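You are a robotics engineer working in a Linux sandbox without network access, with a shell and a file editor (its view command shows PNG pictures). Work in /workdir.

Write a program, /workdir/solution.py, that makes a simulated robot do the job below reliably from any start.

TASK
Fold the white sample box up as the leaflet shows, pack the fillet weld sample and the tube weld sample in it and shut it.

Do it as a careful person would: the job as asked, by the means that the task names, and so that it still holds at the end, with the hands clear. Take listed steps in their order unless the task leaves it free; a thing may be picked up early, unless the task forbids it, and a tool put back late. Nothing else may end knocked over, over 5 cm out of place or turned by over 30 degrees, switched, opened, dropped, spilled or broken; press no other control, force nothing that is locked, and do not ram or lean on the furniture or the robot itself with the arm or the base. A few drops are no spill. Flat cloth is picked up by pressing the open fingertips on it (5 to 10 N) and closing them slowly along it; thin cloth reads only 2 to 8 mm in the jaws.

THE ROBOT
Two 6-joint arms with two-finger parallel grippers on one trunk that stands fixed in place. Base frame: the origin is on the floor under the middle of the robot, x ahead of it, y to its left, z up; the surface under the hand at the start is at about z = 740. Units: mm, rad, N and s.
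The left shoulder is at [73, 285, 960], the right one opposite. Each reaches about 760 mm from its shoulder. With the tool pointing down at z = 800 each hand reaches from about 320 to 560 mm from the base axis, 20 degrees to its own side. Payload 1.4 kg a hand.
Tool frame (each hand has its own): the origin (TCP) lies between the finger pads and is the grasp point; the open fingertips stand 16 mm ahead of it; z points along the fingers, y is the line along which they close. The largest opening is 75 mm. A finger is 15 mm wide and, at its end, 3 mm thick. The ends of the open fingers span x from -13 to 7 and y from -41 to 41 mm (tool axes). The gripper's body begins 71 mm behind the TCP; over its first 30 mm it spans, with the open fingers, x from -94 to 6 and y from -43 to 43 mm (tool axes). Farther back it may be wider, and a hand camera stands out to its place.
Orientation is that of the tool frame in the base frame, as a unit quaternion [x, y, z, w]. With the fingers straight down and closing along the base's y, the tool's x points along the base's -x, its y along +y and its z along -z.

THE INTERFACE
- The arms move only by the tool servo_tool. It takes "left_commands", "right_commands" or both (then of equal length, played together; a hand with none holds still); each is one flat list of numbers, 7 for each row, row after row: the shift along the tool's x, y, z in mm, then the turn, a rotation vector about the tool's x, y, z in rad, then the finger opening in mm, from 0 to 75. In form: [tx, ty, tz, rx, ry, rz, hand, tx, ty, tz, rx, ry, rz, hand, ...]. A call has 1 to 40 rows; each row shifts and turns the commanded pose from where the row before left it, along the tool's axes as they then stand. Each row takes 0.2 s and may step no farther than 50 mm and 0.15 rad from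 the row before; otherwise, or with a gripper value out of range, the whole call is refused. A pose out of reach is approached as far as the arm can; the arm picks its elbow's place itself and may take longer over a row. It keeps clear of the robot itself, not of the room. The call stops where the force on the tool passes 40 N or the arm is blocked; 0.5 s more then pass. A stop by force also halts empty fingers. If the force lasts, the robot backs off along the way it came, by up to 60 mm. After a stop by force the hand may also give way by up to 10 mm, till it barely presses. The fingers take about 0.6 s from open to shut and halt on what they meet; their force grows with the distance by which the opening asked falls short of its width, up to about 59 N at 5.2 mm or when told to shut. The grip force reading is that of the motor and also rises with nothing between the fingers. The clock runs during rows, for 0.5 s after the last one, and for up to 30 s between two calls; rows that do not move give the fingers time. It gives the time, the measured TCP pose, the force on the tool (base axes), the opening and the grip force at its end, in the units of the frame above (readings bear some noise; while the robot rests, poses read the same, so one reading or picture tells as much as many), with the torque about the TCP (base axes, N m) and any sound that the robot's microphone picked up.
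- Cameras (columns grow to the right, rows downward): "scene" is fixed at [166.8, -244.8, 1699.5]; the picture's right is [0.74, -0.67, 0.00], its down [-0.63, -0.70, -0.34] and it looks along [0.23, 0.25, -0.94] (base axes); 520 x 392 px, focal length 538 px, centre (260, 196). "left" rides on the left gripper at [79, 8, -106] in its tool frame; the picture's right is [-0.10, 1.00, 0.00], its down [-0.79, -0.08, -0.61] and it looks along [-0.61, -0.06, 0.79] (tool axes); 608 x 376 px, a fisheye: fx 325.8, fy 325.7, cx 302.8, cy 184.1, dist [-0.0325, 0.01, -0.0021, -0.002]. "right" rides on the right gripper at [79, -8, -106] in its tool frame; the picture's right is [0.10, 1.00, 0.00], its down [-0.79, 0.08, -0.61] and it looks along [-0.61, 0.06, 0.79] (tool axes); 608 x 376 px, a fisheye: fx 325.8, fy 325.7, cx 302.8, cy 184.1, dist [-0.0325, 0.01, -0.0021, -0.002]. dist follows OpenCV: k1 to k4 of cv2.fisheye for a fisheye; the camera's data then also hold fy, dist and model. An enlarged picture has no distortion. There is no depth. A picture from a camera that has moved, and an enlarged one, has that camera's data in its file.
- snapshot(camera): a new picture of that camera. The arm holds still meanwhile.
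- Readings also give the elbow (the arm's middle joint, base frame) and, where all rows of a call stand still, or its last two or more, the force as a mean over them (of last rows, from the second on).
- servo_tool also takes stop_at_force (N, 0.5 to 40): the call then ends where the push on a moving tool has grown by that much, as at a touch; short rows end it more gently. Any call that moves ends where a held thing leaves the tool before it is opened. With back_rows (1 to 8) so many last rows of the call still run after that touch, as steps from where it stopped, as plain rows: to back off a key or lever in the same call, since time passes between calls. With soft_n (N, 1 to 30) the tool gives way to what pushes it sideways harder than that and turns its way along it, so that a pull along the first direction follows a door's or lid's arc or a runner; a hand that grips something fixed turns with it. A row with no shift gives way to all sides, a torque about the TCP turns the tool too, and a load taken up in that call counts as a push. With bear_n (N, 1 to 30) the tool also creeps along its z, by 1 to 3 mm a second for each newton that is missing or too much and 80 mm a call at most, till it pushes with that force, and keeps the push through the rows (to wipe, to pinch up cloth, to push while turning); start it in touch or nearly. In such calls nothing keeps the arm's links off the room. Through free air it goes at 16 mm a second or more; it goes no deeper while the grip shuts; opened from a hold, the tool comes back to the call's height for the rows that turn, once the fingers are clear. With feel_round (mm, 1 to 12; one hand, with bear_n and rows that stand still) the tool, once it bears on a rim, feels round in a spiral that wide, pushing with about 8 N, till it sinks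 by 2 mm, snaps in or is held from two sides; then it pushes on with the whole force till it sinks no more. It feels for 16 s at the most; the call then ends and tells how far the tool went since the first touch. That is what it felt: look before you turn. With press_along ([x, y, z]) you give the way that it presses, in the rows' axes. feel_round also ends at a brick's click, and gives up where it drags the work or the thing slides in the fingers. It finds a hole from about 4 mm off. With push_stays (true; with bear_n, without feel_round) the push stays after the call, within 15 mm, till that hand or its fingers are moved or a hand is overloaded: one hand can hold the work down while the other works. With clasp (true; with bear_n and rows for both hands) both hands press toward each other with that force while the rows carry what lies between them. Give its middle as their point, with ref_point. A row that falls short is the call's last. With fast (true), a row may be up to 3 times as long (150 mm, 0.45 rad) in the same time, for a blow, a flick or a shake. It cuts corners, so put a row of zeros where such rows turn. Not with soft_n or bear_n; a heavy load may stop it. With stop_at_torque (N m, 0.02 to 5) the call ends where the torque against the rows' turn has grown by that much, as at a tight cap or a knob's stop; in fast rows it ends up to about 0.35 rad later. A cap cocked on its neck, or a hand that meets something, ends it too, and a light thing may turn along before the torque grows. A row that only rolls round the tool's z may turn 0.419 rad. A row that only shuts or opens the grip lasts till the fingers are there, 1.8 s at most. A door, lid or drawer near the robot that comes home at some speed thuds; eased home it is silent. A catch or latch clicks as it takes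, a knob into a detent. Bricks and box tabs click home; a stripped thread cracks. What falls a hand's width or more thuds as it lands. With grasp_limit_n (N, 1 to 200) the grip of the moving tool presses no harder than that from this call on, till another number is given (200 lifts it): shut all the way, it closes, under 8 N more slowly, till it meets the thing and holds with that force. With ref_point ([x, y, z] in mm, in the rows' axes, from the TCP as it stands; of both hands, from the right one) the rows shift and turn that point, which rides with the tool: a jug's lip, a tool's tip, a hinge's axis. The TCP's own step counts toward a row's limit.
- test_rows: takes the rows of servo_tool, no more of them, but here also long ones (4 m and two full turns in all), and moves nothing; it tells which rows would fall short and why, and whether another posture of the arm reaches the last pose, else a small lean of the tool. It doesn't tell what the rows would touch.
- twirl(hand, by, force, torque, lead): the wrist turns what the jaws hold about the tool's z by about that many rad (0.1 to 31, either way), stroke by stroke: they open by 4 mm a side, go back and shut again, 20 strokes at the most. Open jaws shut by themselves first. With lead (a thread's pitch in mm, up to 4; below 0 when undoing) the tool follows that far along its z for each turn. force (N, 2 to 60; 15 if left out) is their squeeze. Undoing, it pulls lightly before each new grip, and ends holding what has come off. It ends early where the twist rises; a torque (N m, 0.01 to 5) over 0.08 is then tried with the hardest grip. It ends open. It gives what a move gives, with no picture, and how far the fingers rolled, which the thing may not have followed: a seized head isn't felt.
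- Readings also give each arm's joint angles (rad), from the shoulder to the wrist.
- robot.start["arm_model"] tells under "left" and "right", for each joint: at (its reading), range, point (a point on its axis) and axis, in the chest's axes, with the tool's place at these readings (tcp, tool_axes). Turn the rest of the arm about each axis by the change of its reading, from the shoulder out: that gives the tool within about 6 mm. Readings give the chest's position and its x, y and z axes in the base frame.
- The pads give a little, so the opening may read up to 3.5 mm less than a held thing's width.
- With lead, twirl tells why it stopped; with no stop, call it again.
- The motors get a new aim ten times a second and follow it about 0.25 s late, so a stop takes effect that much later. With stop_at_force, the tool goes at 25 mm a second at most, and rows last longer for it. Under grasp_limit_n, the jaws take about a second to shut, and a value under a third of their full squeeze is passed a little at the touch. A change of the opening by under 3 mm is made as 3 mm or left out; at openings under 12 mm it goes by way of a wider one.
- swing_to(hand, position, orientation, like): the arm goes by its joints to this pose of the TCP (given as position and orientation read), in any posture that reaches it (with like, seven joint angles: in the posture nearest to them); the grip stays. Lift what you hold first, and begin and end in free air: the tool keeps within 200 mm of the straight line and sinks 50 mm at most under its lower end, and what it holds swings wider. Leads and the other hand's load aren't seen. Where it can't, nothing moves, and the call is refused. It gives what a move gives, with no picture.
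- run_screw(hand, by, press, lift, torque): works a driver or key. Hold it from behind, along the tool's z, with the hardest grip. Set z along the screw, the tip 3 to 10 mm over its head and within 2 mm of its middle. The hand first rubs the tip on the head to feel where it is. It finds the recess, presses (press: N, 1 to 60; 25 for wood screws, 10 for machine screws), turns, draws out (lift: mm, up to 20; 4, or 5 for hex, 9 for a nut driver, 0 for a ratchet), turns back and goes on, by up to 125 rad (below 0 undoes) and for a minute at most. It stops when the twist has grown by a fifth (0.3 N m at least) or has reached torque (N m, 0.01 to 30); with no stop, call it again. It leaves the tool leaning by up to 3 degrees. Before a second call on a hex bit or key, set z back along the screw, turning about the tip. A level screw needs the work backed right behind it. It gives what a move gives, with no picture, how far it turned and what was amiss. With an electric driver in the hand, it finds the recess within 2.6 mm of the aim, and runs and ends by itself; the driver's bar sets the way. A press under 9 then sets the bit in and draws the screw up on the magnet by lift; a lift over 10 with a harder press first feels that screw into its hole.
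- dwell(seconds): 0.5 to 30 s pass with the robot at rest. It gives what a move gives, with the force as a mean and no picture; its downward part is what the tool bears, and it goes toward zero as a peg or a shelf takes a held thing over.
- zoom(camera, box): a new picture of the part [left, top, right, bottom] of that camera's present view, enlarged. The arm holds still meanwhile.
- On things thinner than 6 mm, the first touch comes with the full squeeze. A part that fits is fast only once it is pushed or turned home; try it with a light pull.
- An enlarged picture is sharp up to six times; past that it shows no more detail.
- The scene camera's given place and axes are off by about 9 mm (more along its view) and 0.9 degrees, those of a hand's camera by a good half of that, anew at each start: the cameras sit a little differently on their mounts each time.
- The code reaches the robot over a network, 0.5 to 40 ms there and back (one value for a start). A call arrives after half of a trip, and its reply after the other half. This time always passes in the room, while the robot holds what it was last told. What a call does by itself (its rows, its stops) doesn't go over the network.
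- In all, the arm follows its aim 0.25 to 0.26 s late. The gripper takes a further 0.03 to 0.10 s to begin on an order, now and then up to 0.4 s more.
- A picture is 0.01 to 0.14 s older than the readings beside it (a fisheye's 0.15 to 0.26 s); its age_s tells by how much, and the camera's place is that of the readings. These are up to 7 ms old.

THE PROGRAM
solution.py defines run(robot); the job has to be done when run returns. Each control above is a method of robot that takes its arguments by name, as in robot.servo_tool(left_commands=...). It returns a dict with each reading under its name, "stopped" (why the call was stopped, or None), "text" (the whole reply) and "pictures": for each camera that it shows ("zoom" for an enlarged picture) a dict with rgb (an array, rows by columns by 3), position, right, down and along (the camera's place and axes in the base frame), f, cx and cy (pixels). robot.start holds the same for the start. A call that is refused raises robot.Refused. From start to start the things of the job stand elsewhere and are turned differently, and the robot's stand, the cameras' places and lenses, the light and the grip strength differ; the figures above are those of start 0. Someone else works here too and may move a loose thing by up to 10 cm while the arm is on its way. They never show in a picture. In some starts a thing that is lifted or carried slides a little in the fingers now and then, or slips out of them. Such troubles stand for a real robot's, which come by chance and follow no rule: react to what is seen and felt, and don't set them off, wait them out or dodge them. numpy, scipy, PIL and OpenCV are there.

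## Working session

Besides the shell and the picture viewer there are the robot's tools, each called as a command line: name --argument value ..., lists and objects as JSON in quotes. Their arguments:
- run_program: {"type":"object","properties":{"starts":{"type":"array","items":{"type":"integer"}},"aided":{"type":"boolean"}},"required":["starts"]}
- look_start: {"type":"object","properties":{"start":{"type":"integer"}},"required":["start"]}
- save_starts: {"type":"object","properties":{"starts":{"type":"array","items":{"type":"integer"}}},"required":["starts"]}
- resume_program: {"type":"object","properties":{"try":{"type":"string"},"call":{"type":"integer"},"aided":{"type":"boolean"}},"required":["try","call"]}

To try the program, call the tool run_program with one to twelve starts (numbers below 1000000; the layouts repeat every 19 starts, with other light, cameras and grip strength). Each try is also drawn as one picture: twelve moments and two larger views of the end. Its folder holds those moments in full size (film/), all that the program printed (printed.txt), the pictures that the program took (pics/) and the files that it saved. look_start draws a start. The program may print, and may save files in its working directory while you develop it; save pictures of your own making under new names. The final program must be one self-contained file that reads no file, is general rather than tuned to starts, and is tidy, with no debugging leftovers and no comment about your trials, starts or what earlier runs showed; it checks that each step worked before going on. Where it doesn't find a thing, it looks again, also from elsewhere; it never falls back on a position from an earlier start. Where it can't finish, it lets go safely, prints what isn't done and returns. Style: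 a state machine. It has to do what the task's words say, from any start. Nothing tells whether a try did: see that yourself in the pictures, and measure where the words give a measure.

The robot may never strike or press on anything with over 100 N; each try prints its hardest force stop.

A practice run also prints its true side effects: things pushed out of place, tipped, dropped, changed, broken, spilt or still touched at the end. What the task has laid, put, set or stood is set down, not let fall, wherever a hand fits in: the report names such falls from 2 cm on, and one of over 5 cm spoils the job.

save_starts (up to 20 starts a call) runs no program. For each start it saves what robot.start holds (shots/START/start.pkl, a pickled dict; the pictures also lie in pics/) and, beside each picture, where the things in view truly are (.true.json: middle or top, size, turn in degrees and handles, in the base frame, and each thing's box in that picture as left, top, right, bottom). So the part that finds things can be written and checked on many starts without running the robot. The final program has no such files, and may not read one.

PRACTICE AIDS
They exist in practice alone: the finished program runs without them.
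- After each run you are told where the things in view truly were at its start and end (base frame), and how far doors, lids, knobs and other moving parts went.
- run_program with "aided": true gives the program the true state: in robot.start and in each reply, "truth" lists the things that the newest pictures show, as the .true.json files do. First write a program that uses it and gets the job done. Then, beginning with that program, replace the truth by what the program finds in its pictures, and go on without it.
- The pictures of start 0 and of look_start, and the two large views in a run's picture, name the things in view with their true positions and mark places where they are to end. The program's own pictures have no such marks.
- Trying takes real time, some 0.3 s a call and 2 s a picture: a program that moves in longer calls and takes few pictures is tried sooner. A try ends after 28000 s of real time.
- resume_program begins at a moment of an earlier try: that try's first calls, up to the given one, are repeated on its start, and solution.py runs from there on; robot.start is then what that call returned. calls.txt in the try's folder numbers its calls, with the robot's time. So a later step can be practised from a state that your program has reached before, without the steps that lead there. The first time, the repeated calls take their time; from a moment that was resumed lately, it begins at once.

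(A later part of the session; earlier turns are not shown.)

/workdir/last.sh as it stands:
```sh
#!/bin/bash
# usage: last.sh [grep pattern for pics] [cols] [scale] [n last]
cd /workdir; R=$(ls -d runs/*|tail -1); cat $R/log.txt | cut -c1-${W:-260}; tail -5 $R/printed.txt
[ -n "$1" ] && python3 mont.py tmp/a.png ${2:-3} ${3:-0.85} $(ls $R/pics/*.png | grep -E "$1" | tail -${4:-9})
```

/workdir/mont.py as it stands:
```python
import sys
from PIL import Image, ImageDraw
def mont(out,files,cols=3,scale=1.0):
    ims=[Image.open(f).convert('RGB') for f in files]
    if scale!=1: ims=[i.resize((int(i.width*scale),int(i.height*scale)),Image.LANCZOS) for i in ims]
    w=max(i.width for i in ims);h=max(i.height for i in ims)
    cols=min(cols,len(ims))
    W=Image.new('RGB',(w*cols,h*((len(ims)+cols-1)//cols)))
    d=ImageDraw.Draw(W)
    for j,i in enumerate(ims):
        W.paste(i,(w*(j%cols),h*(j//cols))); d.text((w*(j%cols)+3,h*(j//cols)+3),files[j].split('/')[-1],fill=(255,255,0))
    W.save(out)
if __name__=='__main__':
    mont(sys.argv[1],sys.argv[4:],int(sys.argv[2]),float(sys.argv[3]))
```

```bash
cd /workdir && cat src/f_plan.py src/g_crew.py
```

```text
# Balls (x, y, z, radius) round one finger and round the gripper in the tool frame, and round the wrist at its knuckle.
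FINGER_BALLS = np.array([(7, -9, 4, 5), (-4, 9, -3, 10), (0, 20, -58, 8), (-36, 16, -46, 9), (-58, 28, -78, 7)], float)
GRIPPER_BALLS = np.array([(x, s * y, z, r) for x, y, z, r in ((-15, 43, -94, 11), (-51, 33, -101, 8), (-98, 30, -74, 11))
                          for s in (1, -1)] + [(-44, 0, -152, 30), (-54, 11, -159, 35), (88, 3, -129, 13), (40, 0, -116, 11)], float)
WRIST_BALLS = np.array([(73, 0, 0, 36), (53, 0, -43, 30), (8, 0, -64, 50)], float)
FOREARM_STOPS = np.array([0.2, 0.4, 0.6, 0.8, 1.0])
RADII = np.concatenate([FINGER_BALLS[:, 3], FINGER_BALLS[:, 3], GRIPPER_BALLS[:, 3], WRIST_BALLS[:, 3], [26, 26, 26, 30, 40]])
PAST_FINGERS = slice(2 * len(FINGER_BALLS), None)
PLATFORM = np.array([[-100.0, -450.0, 823.0], [164.0, 450.0, 865.0]])
LENS = np.array([82.0, 0.0, -116.0])
AMPLE = 25.0


def arm_balls(hand, q, opening):
    T, points, axes = arm_at(hand, q)
    shift = np.asarray(opening)[..., None, None] * [0, 0.5, 0] + np.zeros(q.shape[:-1] + (1, 3))
    local = np.concatenate([(FINGER_BALLS[:, :3] + shift) * [1, s, 1] for s in (1, -1)]
                           + [GRIPPER_BALLS[:, :3] * [1, SIDE[hand], 1] + 0 * shift], -2)
    elbow, wrist, knuckle = (points[..., k, None, :] for k in (2, 3, 4))
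    ahead = -SIDE[hand] * axes[..., 4, None, :]
    return np.concatenate([local @ np.swapaxes(T[..., :3, :3], -1, -2) + T[..., None, :3, 3],
                           knuckle - WRIST_BALLS[:, :1] * ahead + WRIST_BALLS[:, 2:3] * (knuckle - wrist) / WRIST,
                           wrist + FOREARM_STOPS[:, None] * (elbow - wrist)], -2)


def outside(excess):
    """The distance from a box, given how far a point lies beyond each pair of its faces."""
    return np.linalg.norm(np.maximum(excess, 0), axis=-1) + np.minimum(excess.max(-1), 0)


def trunk_gap(balls):
    platform = outside(np.maximum(PLATFORM[0] - balls, balls - PLATFORM[1]))
    post = outside(np.stack([np.hypot(balls[..., 0] - ROOT[0], np.abs(balls[..., 1]) - ROOT[1]) - 57,
                             np.maximum(balls[..., 2] - 1023, 880 - balls[..., 2])], -1))
    return (np.minimum(platform, post) - RADII).min(-1)


def arms_gap(one, other):
    """The least gap between one arm along its whole way and each pose of the other."""
    a = one.reshape(-1, 3)
    square = dot(a, a) + dot(other, other)[..., None] - 2 * other @ a.T
    gaps = np.sqrt(np.maximum(square, 0)) - np.tile(RADII, len(a) // len(RADII))
    return (gaps.min(-1) - RADII).min(-1) + 6


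def gripper_gap(points, opening):
    """How far points in the tool frame are from the fingers, the gripper's body and its camera."""
    x, y, z = np.moveaxis(points, -1, 0)
    across = np.abs(y) - opening / 2
    back, thick = np.interp(z, (-62, -8, 16), (-75, -24, -13)), np.interp(z, (-62, -8, 16), (33, 9, 3.5))
    finger = np.maximum.reduce([x - 7, 0.8 * (back - x), -across, 0.93 * (across - thick), z - 16, -62 - z])
    body = np.maximum.reduce([x - 7, -94 - x, np.abs(y) - np.maximum(45, opening / 2 + 36), z + 62, -200 - z])
    return np.minimum.reduce([finger, body, np.linalg.norm(points - LENS, axis=-1) - 24])


def panel_points(outline, spacing=9.0):
    low, high = outline.min(0), outline.max(0)
    grid = np.stack(np.meshgrid(*(np.linspace(a, b, 2 + int((b - a) / spacing)) for a, b in zip(low, high))), -1).reshape(-1, 2)
    flat = np.vstack([grid[depth_inside(outline, grid) > -0.1], outline])
    return np.column_stack([flat, np.zeros(len(flat))])


PANEL_POINTS = dict(zip(NAMES, map(panel_points, OUTLINES)))


def card_points(angles, but=()):
    """Points on the panels that stand up from the table, in the box frame."""
    points = np.vstack([apply(T, PANEL_POINTS[name]) for name, T in panel_poses(angles).items() if name not in but])
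    return points[points[:, 2] > 6]


def arm_room(world, hand, T):
    """A quick measure of the room that an arm has at poses, by its reach, its joints' ends and the trunk."""
    q, stretch = world.joints(hand, T)
    room = np.minimum.reduce([4 * stretch, np.degrees(q[:, 2] - FOREARM_BEND) - 5, spare_turn(q)])
    near = (room > 0) & (T[:, 0, 3] < 360)
    room[near] = np.minimum(room[near], trunk_gap(arm_balls(hand, q[near], 30.0)) - 3)
    return room


class Poses:
    """Poses of one hand in the base frame, with how much room the arm has at each."""

    def __init__(self, world, hand, T, opening, push):
        self.hand, self.T, self.opening = hand, T, opening + np.zeros(len(T))
        self.q, stretch = world.joints(hand, T)
        asked = loaded(hand, self.q, push + np.zeros((len(T), 3)))
        self.read, self.asked = arm_balls(hand, self.q, self.opening), arm_balls(hand, asked, self.opening)
        self.true = arm_balls(hand, joints_for(hand, T)[0], self.opening)
        bend = np.minimum(self.q[:, 2], asked[:, 2]) - FOREARM_BEND
        self.room = np.minimum.reduce([4 * stretch, np.degrees(bend) - 5, spare_turn(self.q), spare_turn(asked) + 4,
                                       trunk_gap(self.read) - 3, trunk_gap(self.asked) - 3,
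                                       (self.true[:, :, 2] - RADII - TABLE)[:, PAST_FINGERS].min(1)])

    def pick(self, index):
        part = copy.copy(self)
        for name, value in vars(self).items():
            setattr(part, name, value if name == 'hand' else value[index])
        return part

    def gap_to(self, points, ease=0.0):
        """The room left to these points of the base frame; ease is added for light things that are meant to be near."""
        if not len(points):
            return np.full(len(self.T), AMPLE)
        local = (points - self.T[:, None, :3, 3]) @ self.T[:, :3, :3]
        arm, radii = self.true[:, -10:], RADII[-10:]
        square = dot(points, points) + dot(arm, arm)[..., None] - 2 * arm @ points.T
        gap = np.minimum(gripper_gap(local, self.opening[:, None]).min(1), (np.sqrt(np.abs(square.min(-1))) - radii).min(1))
        return gap + ease

    def gap_from(self, other):
        """The room between each of these poses and all of the other hand's."""
        return np.minimum(arms_gap(other.asked, self.asked) - 6, arms_gap(other.true, self.true) - 14)


def tightness(room):
    """What little room costs; none at all rules a pose out."""
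    return np.where(room > 0, np.maximum(AMPLE - room, 0) ** 2 / AMPLE, np.inf)


OTHER = {'left': 'right', 'right': 'left'}
STANDBY = {h: pose(aim(-UP, [0, 1, 0]), [290, 330 * SIDE[h], 950]) for h in HANDS}
HOLD_FORCE, DRAG_FORCE, TABLE_GRIP = 23.0, 8.0, 0.42
EASY, DRAG_COST = 20.0, 7.0
SHIFTS = np.array([(x, y, 0.0) for x in range(-225, 226, 25) for y in range(-350, 351, 35) if x or y])
DRAG_SPOTS = [(0, 0, 0), (30, 40, 0.5), (-30, 40, 0.5), (30, -40, 0.5), (-30, -40, 0.5)]
FINGER_END = np.array([(x, y, z) for z, back, thick in ((16, -13, 3.2), (-8, -24, 9), (-24, -39, 16)) for x in (back, 7) for y in (0, thick)], float)


def finger_at(place, R, opening=0.0, finger=0):
    """The tool pose that puts the end of one finger's pad (finger 1 or -1, or 0 for between them) at a place."""
    return pose(R, place - R @ (TIP + [0, finger * opening / 2, -0.5]))


def against(place, normal, R, opening, finger, gap=0.0):
    """The tool pose at which a finger (0: both, shut), its end as high as a place, stands a gap off a steep plane there."""
    T = finger_at(place, R, opening, finger)
    hull = np.vstack([(FINGER_END + [0, opening / 2, 0]) * [1, s, 1] for s in ((finger,) if finger else (1, -1))])
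    away = normal * [1, 1, 0] / (1 - normal[2] ** 2)
    return pose(p=away * (gap - dot(apply(T, hull) - place, normal).min())) @ T


def holding_turns():
    """Orientations for a shut hand that presses down, and what each costs."""
    turns, costs = [], []
    for lean in (0, 18, 32, 45):
        for toward in np.arange(0, 360, 30) if lean else (0,):
            for roll in np.radians(np.arange(0, 360, 30)):
                turns.append(about(level(math.radians(toward)), lean) @ aim(-UP, level(roll)))
                costs.append((lean / 22) ** 2)
    return np.array(turns), np.array(costs)


HOLD_TURNS, HOLD_COSTS = holding_turns()


def raised(hand, T, height):
    """A pose lifted to a height over the table, and drawn toward the arm's root as far as its reach demands."""
    T = pose(p=(0, 0, max(0, TABLE + height - T[2, 3]))) @ T
    home = unit((ROOT * [1, SIDE[hand], 1] - T[:3, 3]) * [1, 1, 0])
    for _ in range(4):
        T = pose(p=home * max(0, 20 - joints_for(hand, T)[1])) @ T
    return T


def detours(hand, start, goal):
    """Poses to pass through between two others, the plainest first."""
    yield []
    pairs = [[raised(hand, T, height) for T in (start, goal)] for height in (130, 190, 260)]
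    yield from pairs
    yield from ([a, STANDBY[hand], b] for a, b in pairs)
    ends = joints_for(hand, np.array([start, goal, STANDBY[hand]]))[0]
    dice = np.random.default_rng(0)
    for k in range(60):
        q = dice.dirichlet([1, 1, 0.7]) @ ends + dice.normal(0, [0.2, 0.15, 0.15, 0.25, 0.25, 0.5])
        middle = raised(hand, arm_at(hand, np.clip(q, JOINT_LOW + 0.3, JOINT_HIGH - 0.3))[0], 110)
        yield [pairs[0][0]] * (k % 2) + [middle] + [pairs[0][1]] * (k // 2 % 2)


class Stroke:
    """One way of doing a move: a hand, its stops in the box frame from above the work to clear of it, and a cost."""

    def __init__(self, hand, ways, cost, check=None):
        self.hand, self.ways, self.cost, self.check = hand, ways, cost, check


class Job:
    """Strokes that would each do a move, spots (x, y, cost) to hold the box at, the panels touched and angles passed."""

    def __init__(self, strokes, spots, worked, sweep=()):
        self.strokes, self.spots, self.worked, self.sweep = strokes, spots, worked, sweep


class Hold:
    """A shut hand that presses the card on the table; T is its true pose in the box frame."""

    def __init__(self, hand, T):
        self.hand, self.T, self.anchor = hand, T, None


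class Crew:
    """Both hands at work on the box: one holds it down while the other makes strokes."""

    def __init__(self, world):
        self.world, self.rig = world, world.rig
        self.hold = None

    def poses(self, hand, ways):
        B = self.world.box
        return Poses(self.world, hand, B @ np.array([w.T for w in ways]), np.array([w.opening for w in ways], float),
                     np.array([w.push for w in ways]) @ B[:3, :3].T)

    def readings(self, hand, ways):
        B = self.world.box
        return [Way(self.world.reading_for(hand, B @ w.T), w.opening, B[:3, :3] @ w.push, w.pace) for w in ways]

    def card(self, but=(), **changes):
        return apply(self.world.box, card_points({**self.world.angles, **changes}, but))

    def holds(self, hand, spots, card):
        """The ways to hold at these spots that are free of everything but the other hand: box poses, Poses, costs."""
        T = np.zeros((len(spots), len(HOLD_TURNS), 4, 4))
        T[..., :3, :3], T[..., 3, 3] = HOLD_TURNS, 1
        T[..., :3, 3] = np.array([(x, y, CARD + 1) for x, y, _ in spots])[:, None] - HOLD_TURNS @ TIP
        T, cost = T.reshape(-1, 4, 4), (np.array([spot[2] for spot in spots])[:, None] + HOLD_COSTS).ravel() + 6
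        if self.hold and self.hold.hand == hand:
            near = [c for x, y, c in spots if np.linalg.norm(apply(self.hold.T, TIP)[:2] - (x, y)) < 5]
            if near:
                T, cost = np.concatenate([T, [self.hold.T]]), np.append(cost, near[0])
        poses = Poses(self.world, hand, self.world.box @ T, 0.0, -HOLD_FORCE * UP)
        keep = np.argsort(cost + tightness(poses.room))[:min(700, np.sum(poses.room > 0))]
        poses = poses.pick(keep)
        poses.room = np.minimum.reduce([poses.room, poses.gap_to(card, 4), poses.gap_to(self.world.clutter)])
        free = poses.room > 0
        return T[keep][free], poses.pick(free), cost[keep][free]

    def choose(self, job):
        """The cost of the roomiest stroke for a job, the stroke, and a hold to go with it."""
        strokes, spots, worked, sweep = job.strokes, job.spots, job.worked, job.sweep
        card = self.card(worked)
        swept = np.vstack([self.card()] + [self.card([n for n in NAMES if n not in worked], **angles) for angles in sweep])
        ranked = []
        for stroke in strokes:
            poses = self.poses(stroke.hand, stroke.ways)
            room = poses.room.min()
            if room > 0:
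                room = min(room, poses.gap_to(card, 8).min(), poses.gap_to(self.world.clutter).min())
            if room > 0:
                ranked.append((stroke.cost + tightness(room), room, stroke, poses))
        best, holds = (np.inf, None, None), {}
        for own, room, stroke, poses in sorted(ranked, key=lambda entry: entry[0])[:14]:
            if own >= best[0]:
                break
            if not spots:
                return own, stroke, None
            hand = OTHER[stroke.hand]
            if hand not in holds:
                holds[hand] = self.holds(hand, spots, swept)
            T, held, cost = holds[hand]
            if len(T):
                total = own + cost + tightness(np.minimum(held.room, held.gap_from(poses)))
                if total.min() < best[0]:
                    best = (total.min(), stroke, Hold(hand, T[total.argmin()]))
        return best

    def better_place(self, job, to_beat):
        """The shift of the box over the table that makes most room for a job, or None if none beats a cost."""
        world, B = self.world, self.world.box
        shifts = SHIFTS[world.free_for(SHIFTS)]
        own = np.full(len(shifts), np.inf)
        for stroke in job.strokes:
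            ways = stroke.ways[::3]
            T = np.tile(B @ np.array([w.T for w in ways]), (len(shifts), 1, 1))
            T[:, :3, 3] += np.repeat(shifts, len(ways), 0)
            own = np.minimum(own, stroke.cost + tightness(arm_room(world, stroke.hand, T).reshape(len(shifts), -1).min(1)))
        effort = DRAG_COST + np.linalg.norm(shifts, axis=1) / 30
        best, home, tried = (to_beat, None), world.belief.x[:2].copy(), NO_PUSH[None] + 1e6
        for k in np.argsort(own + effort):
            if own[k] + effort[k] + 6 >= best[0] or len(tried) > 24:
                break
            if np.linalg.norm(tried - shifts[k], axis=1).min() > 30:
                tried = np.vstack([tried, shifts[k]])
                world.belief.x[:2] = home + shifts[k, :2]
                best = min(best, (self.choose(job)[0] + effort[k], shifts[k]), key=lambda entry: entry[0])
        world.belief.x[:2] = home
        return best[1]

    def drag(self, shift):
        """Slides the box over the table under one hand's fingertips."""
        world, best = self.world, (np.inf, None)
        self.release()
        for hand in HANDS:
            T, poses, cost = self.holds(hand, DRAG_SPOTS, self.card())
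            for part in (0.5, 1.0):
                later = Poses(world, hand, pose(p=part * shift) @ poses.T, 0.0, -DRAG_FORCE * UP + TABLE_GRIP * DRAG_FORCE * unit(shift))
                poses.room = np.minimum.reduce([poses.room, later.room, later.gap_to(world.clutter)])
            total = cost + tightness(poses.room)
            if len(T) and total.min() < best[0]:
                best = (total.min(), Hold(hand, T[total.argmin()]))
        hold = best[1]
        if hold is None:
            if np.linalg.norm(shift) < 50:
                raise Trouble('no hand can slide the box')
            return self.drag(shift / 2)
        self.take_hold(hold, DRAG_FORCE)
        hand, start = hold.hand, world.tool(hold.hand)[:3, 3]
        way = world.reading_for(hand, pose(p=shift) @ world.tool(hand))
        pull = DRAG_FORCE * (TABLE_GRIP * unit(shift) - UP)
        self.rig.move(hand, Way(hold.anchor, 0.0, pull), Way(way, 0.0, pull, 12), rest=2)
        lack = np.clip(self.rig.miss(hand) @ unit(shift), 0, 30)
        self.rig.move(hand, Way(way, 0.0, pull + 0.12 * lack * unit(shift)), rest=3)
        hold.anchor = self.rig.at[hand].copy()
        world.belief.x[:2] += (world.tool(hand)[:3, 3] - start)[:2]
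        world.nudged(4.0, 2.0)
        self.let_go()
        world.look(hand)

    def release(self):
        if self.hold:
            self.withdraw(OTHER[self.hold.hand])
            self.let_go()

    def standing(self, hand):
        return Poses(self.world, hand, self.world.tool(hand, self.rig.goal[hand])[None], self.rig.opening[hand], self.rig.push[hand])

    def route(self, hand, goal, opening):
        """The roomiest of a few ways through free air to a true pose: its room and its rows."""
        start, other = self.world.tool(hand, self.rig.goal[hand]), self.standing(OTHER[hand])
        card, best = self.card(), (-np.inf, None)
        for via in detours(hand, start, goal):
            stops, stretch = joints_for(hand, np.array([start] + via + [goal]))
            if stretch[1:].min() < 0:
                continue
            q = []
            for a, b in zip(stops, stops[1:]):
                T = arm_at(hand, np.linspace(a, b, 9))[0]
                shift = np.linalg.norm(np.diff(T[:, :3, 3], axis=0), axis=1).max()
                turn = np.linalg.norm(rotvec(np.swapaxes(T[:-1, :3, :3], 1, 2) @ T[1:, :3, :3]), axis=1).max()
                q += list(np.linspace(a, b, 1 + math.ceil(8 * max(shift / 36, turn / 0.12, 1e-3)))[1:])
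            poses = Poses(self.world, hand, arm_at(hand, np.array(q))[0], max(opening, self.rig.opening[hand]), NO_PUSH)
            room = np.minimum.reduce([poses.room, poses.gap_to(card), poses.gap_to(self.world.clutter), poses.gap_from(other) + 6,
                                      poses.true[:, :, 2].min(1) - TABLE])
            spare = (room - np.minimum(min(room[0], room[-1]) - 1, 18)).min()
            if spare > best[0] and room.min() > 0:
                best = (spare, [Way(T, opening) for T in arm_at(hand, poses.q)[0]])
            if best[0] >= 0:
                break
        return best

    def travel(self, hand, goal, opening):
        spare, rows = self.route(hand, goal, opening)
        if spare < 0 and not self.hold and goal is not STANDBY[hand]:
            self.withdraw(OTHER[hand])
            spare, rows = self.route(hand, goal, opening)
        if rows is None:
            raise Trouble(f'no free way for the {hand} hand')
        stop = self.rig.play({hand: rows}, rest=2)
        if stop:
            raise Trouble(f'the {hand} hand was stopped on its way: {stop}')

    def withdraw(self, hand):
        if np.linalg.norm(self.world.tool(hand)[:3, 3] - STANDBY[hand][:3, 3]) > 25:
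            self.travel(hand, STANDBY[hand], self.rig.opening[hand])

    def over(self, hold, height):
        return pose(p=(0, 0, height)) @ hold.T

    def take_hold(self, hold, force=HOLD_FORCE):
        hand = hold.hand
        self.withdraw(OTHER[hand])
        self.travel(hand, self.world.box @ self.over(hold, 70), 0.0)
        self.world.look(hand)
        self.rig.move(hand, *self.readings(hand, [Way(self.over(hold, 8), 0.0, pace=20), Way(hold.T, 0.0, -3 * UP, 4)]))
        hold.anchor, self.hold = self.rig.at[hand].copy(), hold
        self.rig.move(hand, Way(hold.anchor, 0.0, -force * UP))
        self.world.nudged(2.0, 0.8)

    def let_go(self):
        if self.hold:
            hold, self.hold = self.hold, None
            self.rig.move(hold.hand, Way(hold.anchor, 0.0), *self.readings(hold.hand, [Way(self.over(hold, 8), 0.0, pace=4),
                                                                                       Way(self.over(hold, 70), 0.0, pace=20)]))
            self.world.nudged(2.0, 0.8)

    def prepare(self, job):
        """Chooses a stroke, has the box placed and held for it and brings the working hand to its first stop."""
        cost, stroke, hold = self.choose(job)
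        for _ in range(4):
            shift = self.better_place(job, cost) if cost > EASY else None
            if shift is None:
                break
            self.drag(shift)
            cost, stroke, hold = self.choose(job)
        if stroke is None:
            raise Trouble(f'no room to work on the {job.worked[0]}')
        if not (hold and self.hold and hold.hand == self.hold.hand and np.array_equal(hold.T, self.hold.T)):
            self.release()
            if hold:
                self.take_hold(hold)
            else:
                self.withdraw(OTHER[stroke.hand])
        self.travel(stroke.hand, self.world.box @ stroke.ways[0].T, stroke.ways[0].opening)
        self.world.look(stroke.hand)
        return stroke

    def perform(self, hand, ways, **options):
        """Plays stops given in the box frame; the holding hand leans against the working one's push."""
        tracks = {hand: self.rig.track(hand, self.readings(hand, ways))}
        if self.hold:
            tracks[self.hold.hand] = [Way(self.hold.anchor, 0.0, -HOLD_FORCE * UP - 0.7 * row.push * [1, 1, 0]) for row in tracks[hand]]
        stop = self.rig.play(tracks, **options)
        if stop and 'left the tool' not in stop:
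            raise Trouble(f'the {hand} hand was stopped at its work: {stop}')

    def guide(self, hand, ways, most=4.0):
        """Plays stops one by one, adding to each push what the last one lacked to keep the fingers on their way."""
        extra = np.zeros(3)
        for way in ways:
            push = way.push + extra * way.push.any()
            self.perform(hand, [Way(way.T, way.opening, push, way.pace)])
            lack = self.rig.felt(hand) @ self.world.box[:3, :3] - push
            extra = np.clip(push - way.push + 0.7 * lack, -most, most) * way.push.any()
            yield way
```

```bash
cd /workdir && cat src/h_strokes.py src/dev.py
```

```text
CREASE_MOMENT, EAR_MOMENT = 200.0, 75.0  # N mm


def grips(out, leans=((0, 0.0),), slants=((0, 0.0),)):
    """Hands and orientations that close along out: hand, R, the finger on that side, cost.

    With a lean the fingertips lead against out; with a slant they lead sideways."""
    across = cross(out, UP)
    for hand in HANDS:
        for finger in (1, -1):
            for lean, lean_cost in leans:
                for slant, slant_cost in slants:
                    yield hand, about(across, -lean) @ about(out, slant) @ aim(-UP, finger * out), finger, lean_cost + slant_cost


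def both_ways(*pairs):
    return [(0, 0.0)] + [(s * value, cost) for value, cost in pairs for s in (1, -1)]


class Flap:
    """Panels that turn about a crease on the table; places are (along the crease, from the crease to the edge, cost)."""

    def __init__(self, crease, places, wedge=0.0):
        point, axis = PANELS[crease][1:3]
        self.crease, self.places, self.wedge = crease, places, wedge
        self.hinge, self.axis = np.array([*point, CARD / 2]), np.array([*axis, 0.0])
        self.out = cross(UP, self.axis)
        self.panels = [name for name in NAMES if moved_by(crease, name)]

    def turned(self, angle, outward, upward):
        return about(self.axis, angle) @ (outward * self.out + upward * UP)

    def place(self, along, angle, radius, above=0.0):
        return self.hinge + along * np.abs(self.axis) + self.turned(angle, radius, above)

    def sweep(self, top):
        return [{self.crease: angle} for angle in np.arange(top, 0, -25)]

    def lift_strokes(self, top, opening=32.0):
        """Gets one finger under the flat edge and takes the flap round to an angle.

        One corner of the pad lifts the cut edge a little by friction while the finger rocks, so that its other corner
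        stays low and can be turned in under the card."""
        strokes = []
        across = cross(self.out, UP)
        for (hand, upright, finger, _), rock, (along, length, cost) in itertools.product(grips(self.out), (1, -1), self.places):
            def way(angle, radius, above, push, pace, yaw=10, lean=10, slant=0):
                R = about(UP, -rock * yaw) @ about(across, -lean) @ about(self.out, -rock * slant) @ upright
                place = self.place(along, angle, radius, above - CARD / 2) - rock * 4 * R @ upright.T @ across
                return Way(finger_at(place, R, opening, finger), opening, push, pace)

            def flat(reach, height, inward=0.0, upward=0.0, pace=4.0, **turn):
                return way(0, length + reach, height, self.turned(0, -inward, upward), pace, **turn)

            first = CREASE_MOMENT / length * min(1.0, 7 / length / math.radians(12))
            ways = [flat(6, 45, slant=10), flat(6, 10, pace=15, slant=4), flat(5, 0, 0, -1), flat(0, 0, 2, -0.5), flat(-1, 0, 2.5, -1),
                    flat(-1, 0, 2.5, -2.5), flat(-2, 0, 4, -2), flat(-2, 4, 4.5, 0, slant=10), flat(-2, 8, 4.5, first, slant=21),
                    flat(-2, 8, 4.5, first, slant=21, yaw=-3)]
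            ways += self.carry(length, math.degrees(17 / length), top, lambda *stop: way(*stop, yaw=-2, lean=11, slant=21))
            strokes.append(Stroke(hand, ways, cost, check=11))
        return strokes

    def carry(self, length, start, top, way):
        """The stops that take the flap from one angle up to another with a finger behind it, and ease it back.

        The edge sticks to the pad at first, so the finger follows its arc till the flap is steep."""
        def stop(angle, strength, pace):
            radius, under = length - np.interp(angle, (65, 115), (2, 15)), np.interp(angle, (65, 115), (4, 0))
            turn, squeeze = CREASE_MOMENT / radius, CREASE_MOMENT / length * np.interp(angle, (15, 65), (1.0, 0))
            push = self.turned(angle, -squeeze, turn) + self.turned(170, 0, self.wedge * max(0, angle - 133))
            return way(angle, radius - under * math.sin(math.radians(angle)), -under * math.cos(math.radians(angle)), strength * push, pace)

        angles = np.union1d(np.arange(start, min(top, 127), 14), np.linspace(min(top, 133), top, 3))
        back = rest_after(top) - 16
        ways = [stop(a, 1.0, 5 if a < 50 else 8) for a in angles]
        ways += [stop(a, 0.6 * (a - back) / (top - back), 14) for a in np.linspace(top, back, 5)[1:]]
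        clear = way(back, length + 8, 0, NO_PUSH, 14)
        return ways + [clear, Way(pose(p=35 * UP) @ clear.T, clear.opening)]


def rest_after(angle):
    """Where a crease comes to rest after it was bent this far."""
    return max(0.57 * (angle - 12), angle - 63, 0.0)


class Ear:
    """An ear on a standing side wall, and finger poses about its crease."""

    def __init__(self, end, side):
        self.name, self.wall = f'{end} ear{side}', 'side' + side
        self.out = np.array([1.0 if side == '+' else -1.0, 0.0, 0.0])
        self.along = np.array([0.0, 1.0 if end == 'back' else -1.0, 0.0])
        self.sign = dot(cross(self.out, self.along), UP)

    def job(self, wall, start, tops):
        spots = [(x, y, abs(y) / 120) for x in (-30, 30) for y in (-170, -50, 0, 50, 180)]
        return Job(self.turn_strokes(wall, start, tops), spots, [self.name], [{self.name: a} for a in (45, 90, 135)])

    def turn_strokes(self, wall, start, tops):
        """The fingers take the ear loosely between them and turn with it."""
        strokes = []
        for hand, finger, (slant, slant_cost), top in itertools.product(HANDS, (1, -1), both_ways((14, 0.5), (28, 2.0)), tops):
            def way(wall, angle, opening=7.0, strength=0.0, height=36.0, pace=8.0):
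                T = panel_poses({self.wall: wall, self.name: angle})[self.name]
                place = (76.5 + height) * self.out + (78.2 + 44) * self.along
                R = about(UP, slant) @ aim(-self.out, finger * UP)
                return Way(T @ finger_at(place, R), opening, T[:3, 2] * strength * EAR_MOMENT / 44, pace)

            back = rest_after(top)
            ways = [way(wall, start, 34, height=80), way(wall, start, 34, pace=12), way(87, start, pace=6)]
            ways += [way(88, a, strength=0.7) for a in np.linspace(start + 12, top, 2 + int((top - start) / 22))]
            ways += [way(88, a, strength=0.3, pace=12) for a in np.linspace(top, back, 4)[1:3]]
            ways += [way(87, back, pace=12), way(87, back, 24), way(87, back, 24, height=80, pace=14)]
            strokes.append(Stroke(hand, ways, slant_cost + (max(tops) - top) / 4))
        return strokes


EARS = [Ear(end, side) for end in ('back', 'front') for side in '+-']
SIDES = {s: Flap('side' + s, [(0, 58.5, 0.5), (28, 58.5, 0), (-28, 58.5, 0), (55, 58.5, 1), (-55, 58.5, 1)], 1.15) for s in '+-'}
FRONT = Flap('front', [(0, 120.5, 0), (10, 120.5, 0.5), (-10, 120.5, 0.5), (42, 123.0, 30), (-42, 123.0, 30)])


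def roll_strokes(start, curl):
    """One finger takes the front wall up and its inner wall over the ears; the other backs the wall for the pinch."""
    strokes = []
    out, inward = FRONT.out, -FRONT.out
    for (hand, R, finger, cost), along in itertools.product(
            grips(out, both_ways((10, 2.0)), both_ways((12, 0.5), (24, 2.0))), (0, 18, -18)):
        def way(y, z, opening, push=NO_PUSH, pace=8.0):
            return Way(finger_at(np.array([along, y, z]), R, opening, -finger), opening, push, pace)

        def bent(wall, inner, force, opening=66.0, off=0.0, rise=0.0, pace=6.0):
            crease = FRONT.place(0, wall, 58.3)
            edge = crease + FRONT.turned(inner, 62, 0) - [0, 7, 11]
            face = crease + FRONT.turned(inner, np.interp(inner, (105, 190, 250), (51, 48, 38)), -1.5 - np.interp(inner, (180, 270), (0, 6.7)))
            _, y, z = edge if inner < 105 else face - [0, 3 * (inner < 170), 0]
            return way(y - off, z + rise, opening or y + 84, [0, force[0], -force[1]], pace)

        ways = [bent(start, start + curl, (0, 0), 66, 12, 50), bent(start, start + curl, (0, 0), 66, 12, pace=14)]
        ways += [bent(a, a + curl + (a - start) / 4, (a / 55, 0)) for a in np.linspace(start, 85, 6)]
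        ways += [bent(*stop) for stop in ((92, 115, (3, 1)), (92, 135, (2.5, 2.5)), (92, 155, (1.5, 3.3)), (92, 175, (0.3, 3.8)), (90, 192, (0, 4)),
                                          (90, 205, (1, 4), 0), (90, 220, (2, 3.5), 0), (90, 235, (2.5, 3), 0), (90, 250, (2.5, 2), 0))
                 if stop[1] > 100 + curl]
        ways += [way(-73.5, 24, 8.0, 3 * inward, 3.0), way(-73.5, 24, 8.0, 5 * inward, 3.0), way(-73.5, 24, 8.0, NO_PUSH, 3.0)]
        ways += [way(-62, 24, 32.0), way(-62, 100, 32.0, pace=16)]
        strokes.append(Stroke(hand, ways, cost + abs(along) / 30))
    return strokes


import pickle
LOG = []
_f = open('log.txt', 'w')
np.set_printoptions(precision=1, suppress=True, linewidth=200)
X, Y = np.eye(3)[:2]
def log(*a):
    print(*a, file=_f, flush=True)
def truth(reply):
    return {t['name'].replace('white sample box ', ''): t for t in reply.get('truth', [])}
TN={'side+':'right side','side-':'left side','back ear+':'right back ear','back ear-':'left back ear','front ear+':'right front ear','front ear-':'left front ear','front':'front wall','top':'wall top','inner':'inner wall','back':'back wall','lid':'lid','wing+':'right lid wing','wing-':'left lid wing','flap':'lid flap'}
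SHORT={'side+':'S+','side-':'S-','back ear+':'be+','back ear-':'be-','front ear+':'fe+','front ear-':'fe-','front':'F','top':'T','inner':'I','back':'B','lid':'L','wing+':'w+','wing-':'w-','flap':'fl'}
def true_angles(reply):
    th = truth(reply)
    return {k: th[v]['now'] for k, v in TN.items() if v in th}
_last = {}
def angles(reply, full=False):
    b = truth(reply).get('white sample box', {}); A = true_angles(reply)
    if b: A['box'] = (*b['centre'], b['yaw'], b['tilt'])
    out = ' '.join('%s=%s' % (SHORT.get(k, k), '%.0f' % v if k != 'box' else ','.join('%d' % u for u in v)) for k, v in A.items()
                   if (v != _last.get(k) if k == 'box' else abs(v - (0 if full else _last.get(k, 0))) > 0.9))
    for k, v in A.items():
        if k == 'box' or abs(v - _last.get(k, 0)) > 0.9: _last[k] = v
    return out
def keep(w, cam, tag, pic=None):
    rig = w.rig
    p = rig.snap(cam) if pic is None else pic
    LOG.append(dict(tag=tag, cam=cam, pic=p, at=dict(rig.at), width=dict(rig.width), truth=truth(rig.reply), x=w.belief.x.copy(), P=w.belief.P.copy(), last_look=dict(w.last_look)))
    pickle.dump(LOG[-1], open('d%03d_%s.pkl' % (rig.robot.n, cam), 'wb'))
    return p
def zoom_at(rig, P, half=45):
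    c = rig.__dict__.get('scene_data')
    d = np.asarray(P) - c['position']; u = c['cx'] + c['f'] * (d @ c['right']) / (d @ c['along']); v = c['cy'] + c['f'] * (d @ c['down']) / (d @ c['along'])
    half = half * c['f'] / np.linalg.norm(d)
    u = np.clip(u, half, 520 - half); v = np.clip(v, half * .75, 392 - half * .75)
    return rig.zoom('scene', [u - half, v - half * .75, u + half, v + half * .75])
def seed(w, reply, sig=1.0):
    th = truth(reply); b = th['white sample box']
    for i, (v, s) in enumerate(zip((b['centre'][0], b['centre'][1], math.radians(b['yaw'])), (sig, sig, 0.01 * sig))): w.belief.loosen(i, s, v)
    for k, v in TN.items():
        if v in th: w.expect(k, th[v]['now'], 1.0)
def sync(w):
    for k, v in true_angles(w.rig.reply).items(): w.expect(k, v, 1.0)
def look(w, h, reaches=(20,) + SETTLE, tag=''):
    p = keep(w, h, tag); sync(w)
    v = w.view(h, p); before = w.tool(h)[:3, 3] if h != 'scene' else 0
    r = w.fit([v], w.belief, reaches=reaches)
    if r.share < 0.55 and 'white sample box' in truth(w.rig.reply):
        log('  RESEED, share %.2f' % r.share); seed(w, w.rig.reply, 2.0); r = w.fit([v], w.belief, reaches=reaches)
    if r.share > 0.4: w.belief = r
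    b = truth(w.rig.reply).get('white sample box')
    log('  look', w.rig.robot.n, h, tag, 'share %.2f seen %d' % (r.share, r.seen.sum()), 'moved', (w.tool(h)[:3, 3] - before) if h != 'scene' else '',
        'boxerr', w.belief.x[:3] * [1, 1, 57.3] - [*b['centre'][:2], b['yaw']] if b else '')
    return p
World.look = look
def lean(toward, deg, cam_dir):
    a, c = math.radians(toward), math.radians(cam_dir)
    R = aim([0, 0, -1], [math.sin(c), -math.cos(c), 0])
    return rot(np.array([math.sin(a), -math.cos(a), 0]) * math.radians(deg)) @ R
def calibrate(c):
    w, rig = c.world, c.rig
    rig.play({h: rig.track(h, [Way(STANDBY[h])]) for h in HANDS})
    rig.scene_data = {k: v for k, v in keep(w, 'scene', 'scene').items() if k != 'rgb'}
    for h in HANDS:
        s = SIDE[h]
        for i, (p, cd) in enumerate([((20, 0, 130), 180 - 40 * s), ((10, 60 * s, 50), 180 - 90 * s), ((-30, -20, 50), 180)]):
            c.travel(h, w.box @ finger_at(np.array(p, float), lean(0, 0, cd)), 75.0)
            pic = look(w, h, (40, 30, 20) + SETTLE)
            if i == 0: log('tips', w.see_fingertips(h, pic))
        c.withdraw(h)
class Rec:
    def __init__(self, robot, n=0):
        self.r, self.n, self.start, self.Refused = robot, n, robot.start, robot.Refused
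    def __getattr__(self, name):
        f = getattr(self.r, name)
        def call(**k):
            out = f(**k); self.n += 1
            odd = [l for l in out['text'].split('\n') if not l.startswith(('time_s', 'left_', 'right_', 'chest', 'left joints allow', 'right joints allow', 'truth', 'picture', 'stops so far')) and l.strip()]
            if name not in ('snapshot', 'zoom', 'test_rows') and (out.get('stopped') or odd): log('   !! call', self.n, name, out.get('stopped'), '::', ' | '.join(odd)[:400])
            return out
        return call
def ckpt(c, name, **extra):
    w, rig = c.world, c.rig
    d = dict(n=rig.robot.n, rig={k: v for k, v in rig.__dict__.items() if k not in ('robot', 'reply')}, hold=c.hold and vars(c.hold),
             w={k: (v.__dict__ if isinstance(v, Belief) else v) for k, v in w.__dict__.items() if k != 'rig'}, extra=extra)
    pickle.dump(d, open('ck_%s.pkl' % name, 'wb')); log('CKPT', name, 'call', rig.robot.n, angles(rig.reply, True))
def restore(robot, path):
    import glob
    run, name = path.split('/')
    d = pickle.load(open(glob.glob('/workdir/runs/%s*/ck_%s.pkl' % (run, name))[0], 'rb'))
    rig = Rig.__new__(Rig); rig.__dict__.update(d['rig']); rig.robot = Rec(robot, d['n']); rig.reply = robot.start
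    w = World(rig); b = d['w'].pop('belief'); w.__dict__.update(d['w']); w.belief.__dict__.update(b)
    c = Crew(w)
    if d['hold']: c.hold = Hold(None, None); c.hold.__dict__.update(d['hold'])
    return c, w, rig
def begin(robot):
    rig = Rig(Rec(robot)); w = World(rig); seed(w, robot.start); c = Crew(w)
    return c, w, rig
def tip(w, h, tag='', finger=0):
    rig = w.rig; R = w.box[:3, :3]
    log(tag, h[0], 'tip', apply(inv(w.box) @ w.tool(h), TIP + [0, finger * rig.width[h] / 2, -.5]), 'w %.0f' % rig.width[h], 'miss', (rig.miss(h) @ R).round().astype(int), 'felt', (rig.felt(h) @ R).round().astype(int), '|', angles(rig.reply))
def shot(w, P=(0, 0, 30), half=170):
    keep(w, 'scene', 'z', zoom_at(w.rig, apply(w.box, P), half))
def tell(c, s):
    T = s.ways[2].T; h = c.hold
    log('stroke %s z%s x%s' % (s.hand, (T[:3, 2] * 10).round().astype(int), (T[:3, 0] * 10).round().astype(int)), 'hold %s z%s felt %s' % (apply(h.T, TIP)[:2].round(), (h.T[:3, 2] * 10).round().astype(int), c.rig.felt(h.hand).round()) if h else '')
def stepwise(c, s, every=2, shots=(), first=1, last=None, P=(0, 0, 30)):
    tell(c, s); ways = s.ways[:last]
    for i in range(first, len(ways), every):
        c.perform(s.hand, ways[i:i + every]); tip(c.world, s.hand, ' %d' % min(i + every - 1, len(ways) - 1))
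        if any(i <= k < i + every for k in shots): shot(c.world, P); keep(c.world, s.hand, 'mid')
    sync(c.world); c.world.nudged(4, 1.5)
def tipzoom(w, h, finger, half=24):
    cam = Camera(w.rig.snap(h)) if not hasattr(w, 'cam_' + h) else getattr(w, 'cam_' + h); setattr(w, 'cam_' + h, cam)
    u, v = cam.pixels(apply(inv(w.true_mount(h, w.belief.x)), [6, finger * w.rig.width[h] / 2, 12]))
    w.rig.zoom(h, [u - half * 1.6, v - half, u + half * 1.6, v + half])
def guided(c, s, shots=(), first=1, last=None, P=(0, 0, 30), finger=0):
    tell(c, s)
    for i, way in enumerate(c.guide(s.hand, s.ways[first:last]), first):
        tip(c.world, s.hand, ' %d' % i, finger)
        if i in shots: keep(c.world, s.hand, 'mid')
    sync(c.world); c.world.nudged(4, 1.5)
def drag(c, hand, spot, roll, dx, dy, dyaw, N=10.0, opening=70.0, mu=0.3):
    w, rig = c.world, c.rig
    c.let_go(); c.withdraw(OTHER[hand])
    R = w.box[:3, :3].T @ lean(0, 0, roll)
    T0 = finger_at(np.array([*spot, CARD]), R)
    c.travel(hand, w.box @ pose(p=80 * UP) @ T0, opening); w.look(hand)
    d = w.box[:3, :3].T @ [dx, dy, 0]
    def D(s): return pose(about(UP, s * dyaw), s * d) @ T0
    f = mu * N * unit(d) if dx or dy else NO_PUSH
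    c.perform(hand, [Way(pose(p=8 * UP) @ T0, opening, pace=20), Way(T0, opening, -3 * UP, 4), Way(T0, opening, -N * UP)]); tip(w, hand, 'down')
    for s in (0.5, 1):
        c.perform(hand, [Way(D(s), opening, -N * UP + f, 8)]); tip(w, hand, 'drag')
    c.perform(hand, [Way(D(1), opening, -N * UP), Way(D(1), opening), Way(pose(p=8 * UP) @ D(1), opening, pace=4), Way(pose(p=80 * UP) @ D(1), opening, pace=20)]); tip(w, hand, 'up')
    B = w.box @ pose(about(UP, dyaw), d); w.belief.x[:3] = B[0, 3], B[1, 3], w.belief.x[2] + math.radians(dyaw); w.nudged(6, 3); w.look(hand)
def guard(f):
    def run(robot):
        try: f(robot)
        except Exception:
            import traceback; log(traceback.format_exc()[-500:])
    return run
def samples_clutter(w, reply):
    pts = []
    for n, t in truth(reply).items():
        if 'weld sample' in n: pts += [np.array(t['centre']) + [dx, dy, 10] for dx in (-30, 0, 30) for dy in (-30, 0, 30)]
    w.clutter = np.array(pts).reshape(-1, 3)
def ear(c, e, tops, every=4):
    w = c.world
    stepwise(c, c.prepare(e.job(w.angles[e.wall], w.angles[e.name], tops)), every)
_drag = Crew.drag
def _d(self, shift):
    log('DRAG', shift); _drag(self, shift); log('  ->', angles(self.rig.reply))
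Crew.drag = _d
```

```bash
cd /workdir && R=runs/042_start1 && ls $R && W=170 ./last.sh | grep -v "  look" | tail -30 && python3 -c "
import pickle,glob
f=sorted(glob.glob('$R/d*_right.pkl'))[-1]
d=pickle.load(open(f,'rb'))
for k,v in d['truth'].items():
    if k in ('white sample box','wall top','inner wall','lid','lid flap','right lid wing','front wall'): print(k,v)
print(list(d['truth']))
"
```

```text
calls.txt
ck_pinch.pkl
ck_squeezed.pkl
d238_left.pkl
d242_right.pkl
d261_right.pkl
d262_scene.pkl
film
film.png
log.txt
pics
printed.txt
solution.py
 4 r tip [ -0.7 -72.   91.5] w 66 miss [ 1  0 -3] felt [ 0  1 -2] | S+=82 fe+=85 fe-=85 F=66 T=24 I=51
 5 r tip [ -0.3 -61.6  87.1] w 66 miss [ 0  0 -2] felt [ 0  1 -2] | fe+=86 F=71 T=26 I=54
 6 r tip [  0.2 -51.1  81. ] w 66 miss [ 0 -1  0] felt [ 0  1 -1] | fe+=87 fe-=87 F=76 T=28 I=58
 7 r tip [ -0.7 -42.5  74.2] w 66 miss [ 1 -1  1] felt [0 0 0] | F=80 T=30 I=62
 8 r tip [ -0.4 -36.   60.5] w 66 miss [0 4 5] felt [ 0  0 -2] | fe+=89 fe-=92 F=85 T=33 I=70
 9 r tip [ -0.2 -36.6  55.8] w 66 miss [ 0  2 -4] felt [ 0  0 -5] | fe+=90 fe-=96 F=88 T=30 I=76
 10 r tip [ -1.1 -37.7  43.3] w 45 miss [ 1 -1  1] felt [ 0  0 -5] | S-=84 fe-=89 T=34 I=89
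 11 r tip [ -1.4 -43.5  40.1] w 40 miss [ 1 -1 -4] felt [ 0  1 -5] | S+=84 T=32 I=98
 12 r tip [ -2.1 -50.9  35.8] w 31 miss [ 2 -2 -6] felt [  0   1 -10] | S+=85 S-=85 T=35 I=107
 13 r tip [ -1.7 -59.7  33. ] w 23 miss [ 2 -2 -6] felt [ 0  1 -9] | S+=86 S-=86 F=89 T=42 I=112
 14 r tip [ -1.8 -69.7  31. ] w 12 miss [ 2 -2 -7] felt [ 0  2 -2] | S+=87 S-=87 F=90 T=50 I=123
CKPT pinch call 256 S+=87 S-=87 be+=78 be-=78 fe+=90 fe-=90 F=90 T=50 I=123
sq 4 0 60 r tip [ -1.6 -77.2  30. ] w 11 miss [ 1 -1 -7] felt [1 1 1] | T=53 box=330,-7,742,36,0
sq 0 0 59 r tip [ -1.5 -77.3  30. ] w 11 miss [ 1 -1 -7] felt [1 2 1] | 
sq 0 10 59 r tip [ -1.6 -77.4  28.7] w 11 miss [ 1 -1 -6] felt [ 1  1 -8] | T=54
sq 0 20 59 r tip [ -1.8 -77.9  27.7] w 10 miss [ 2  0 -5] felt [  1   1 -19] | I=122
CKPT squeezed call 262 S+=88 S-=88 be+=78 be-=78 fe+=90 fe-=90 F=90 T=55 I=122
open 0 r tip [ -1.5 -77.7  29.7] w 10 miss [ 1  0 -7] felt [1 2 1] | T=55
   !! call 264 servo_tool None :: right hand out of reach, approached as far as the arm can: row 1 (row 1: the arm can't take that pose from this posture; short by 0.0 mm
Traceback (most recent call last):
  File "solution.py", line 1514, in run
    try: f(robot)
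         ~^^^^^^^
  File "solution.py", line 1544, in run
    c.perform('right', [Way(pose(p=z * UP) @ T, op)], rest=3); tip(w, 'right', 'open %d' % op)
    ~~~~~~~~~^^^^^^^^^^^^^^^^^^^^^^^^^^^^^^^^^^^^^^^^^^^^^^^^
  File "solution.py", line 1215, in perform
    raise Trouble(f'the {hand} hand was stopped at its work: {stop}')
<run_path>.Trouble: the right hand was stopped at its work: out of reach

white sample box {'name': 'white sample box', 'centre': [330.0, -7.0, 742.0], 'size': [153.0, 163.0, 3.0], 'yaw': 36.0, 'tilt': 0, 'foot_top_z': [740.0, 743.0]}
inner wall {'name': 'white sample box inner wall', 'centre': [374.0, -67.0, 775.0], 'handles': [[373.0, -66.0, 754.0]], 'moves': 'turns', 'axis': [-0.81, -0.59, 0.0], 'pivot': [375.0, -68.0, 803.0], 'now': 121.8, 'shut_open': [90.0, 0.0]}
front wall {'name': 'white sample box front wall', 'centre': [378.0, -73.0, 771.0], 'moves': 'turns', 'axis': [-0.81, -0.59, 0.0], 'pivot': [378.0, -73.0, 741.0], 'now': 90.4, 'shut_open': [90.0, 0.0]}
wall top {'name': 'white sample box wall top', 'centre': [376.0, -70.0, 802.0], 'moves': 'turns', 'axis': [-0.81, -0.59, 0.0], 'pivot': [378.0, -73.0, 799.0], 'now': 55.1, 'shut_open': [90.0, 0.0]}
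lid {'name': 'white sample box lid', 'centre': [202.0, 167.0, 742.0], 'moves': 'turns', 'axis': [0.81, 0.59, 0.0], 'pivot': [247.0, 105.0, 742.0], 'now': 0.0, 'shut_open': [90.0, 0.0]}
right lid wing {'name': 'white sample box right lid wing', 'centre': [276.0, 226.0, 742.0], 'handles': [[283.0, 249.0, 742.0]], 'moves': 'turns', 'axis': [0.59, -0.81, 0.0], 'pivot': [259.0, 210.0, 742.0], 'now': 0.1, 'shut_open': [90.0, 0.0]}
['white sample box', 'fillet weld sample', 'inside', 'tube weld sample', 'inner wall', 'front wall', 'wall top', 'left front ear', 'right front ear', 'right back ear', 'left back ear', 'right side', 'left side', 'back wall', 'lid', 'right lid wing']
```

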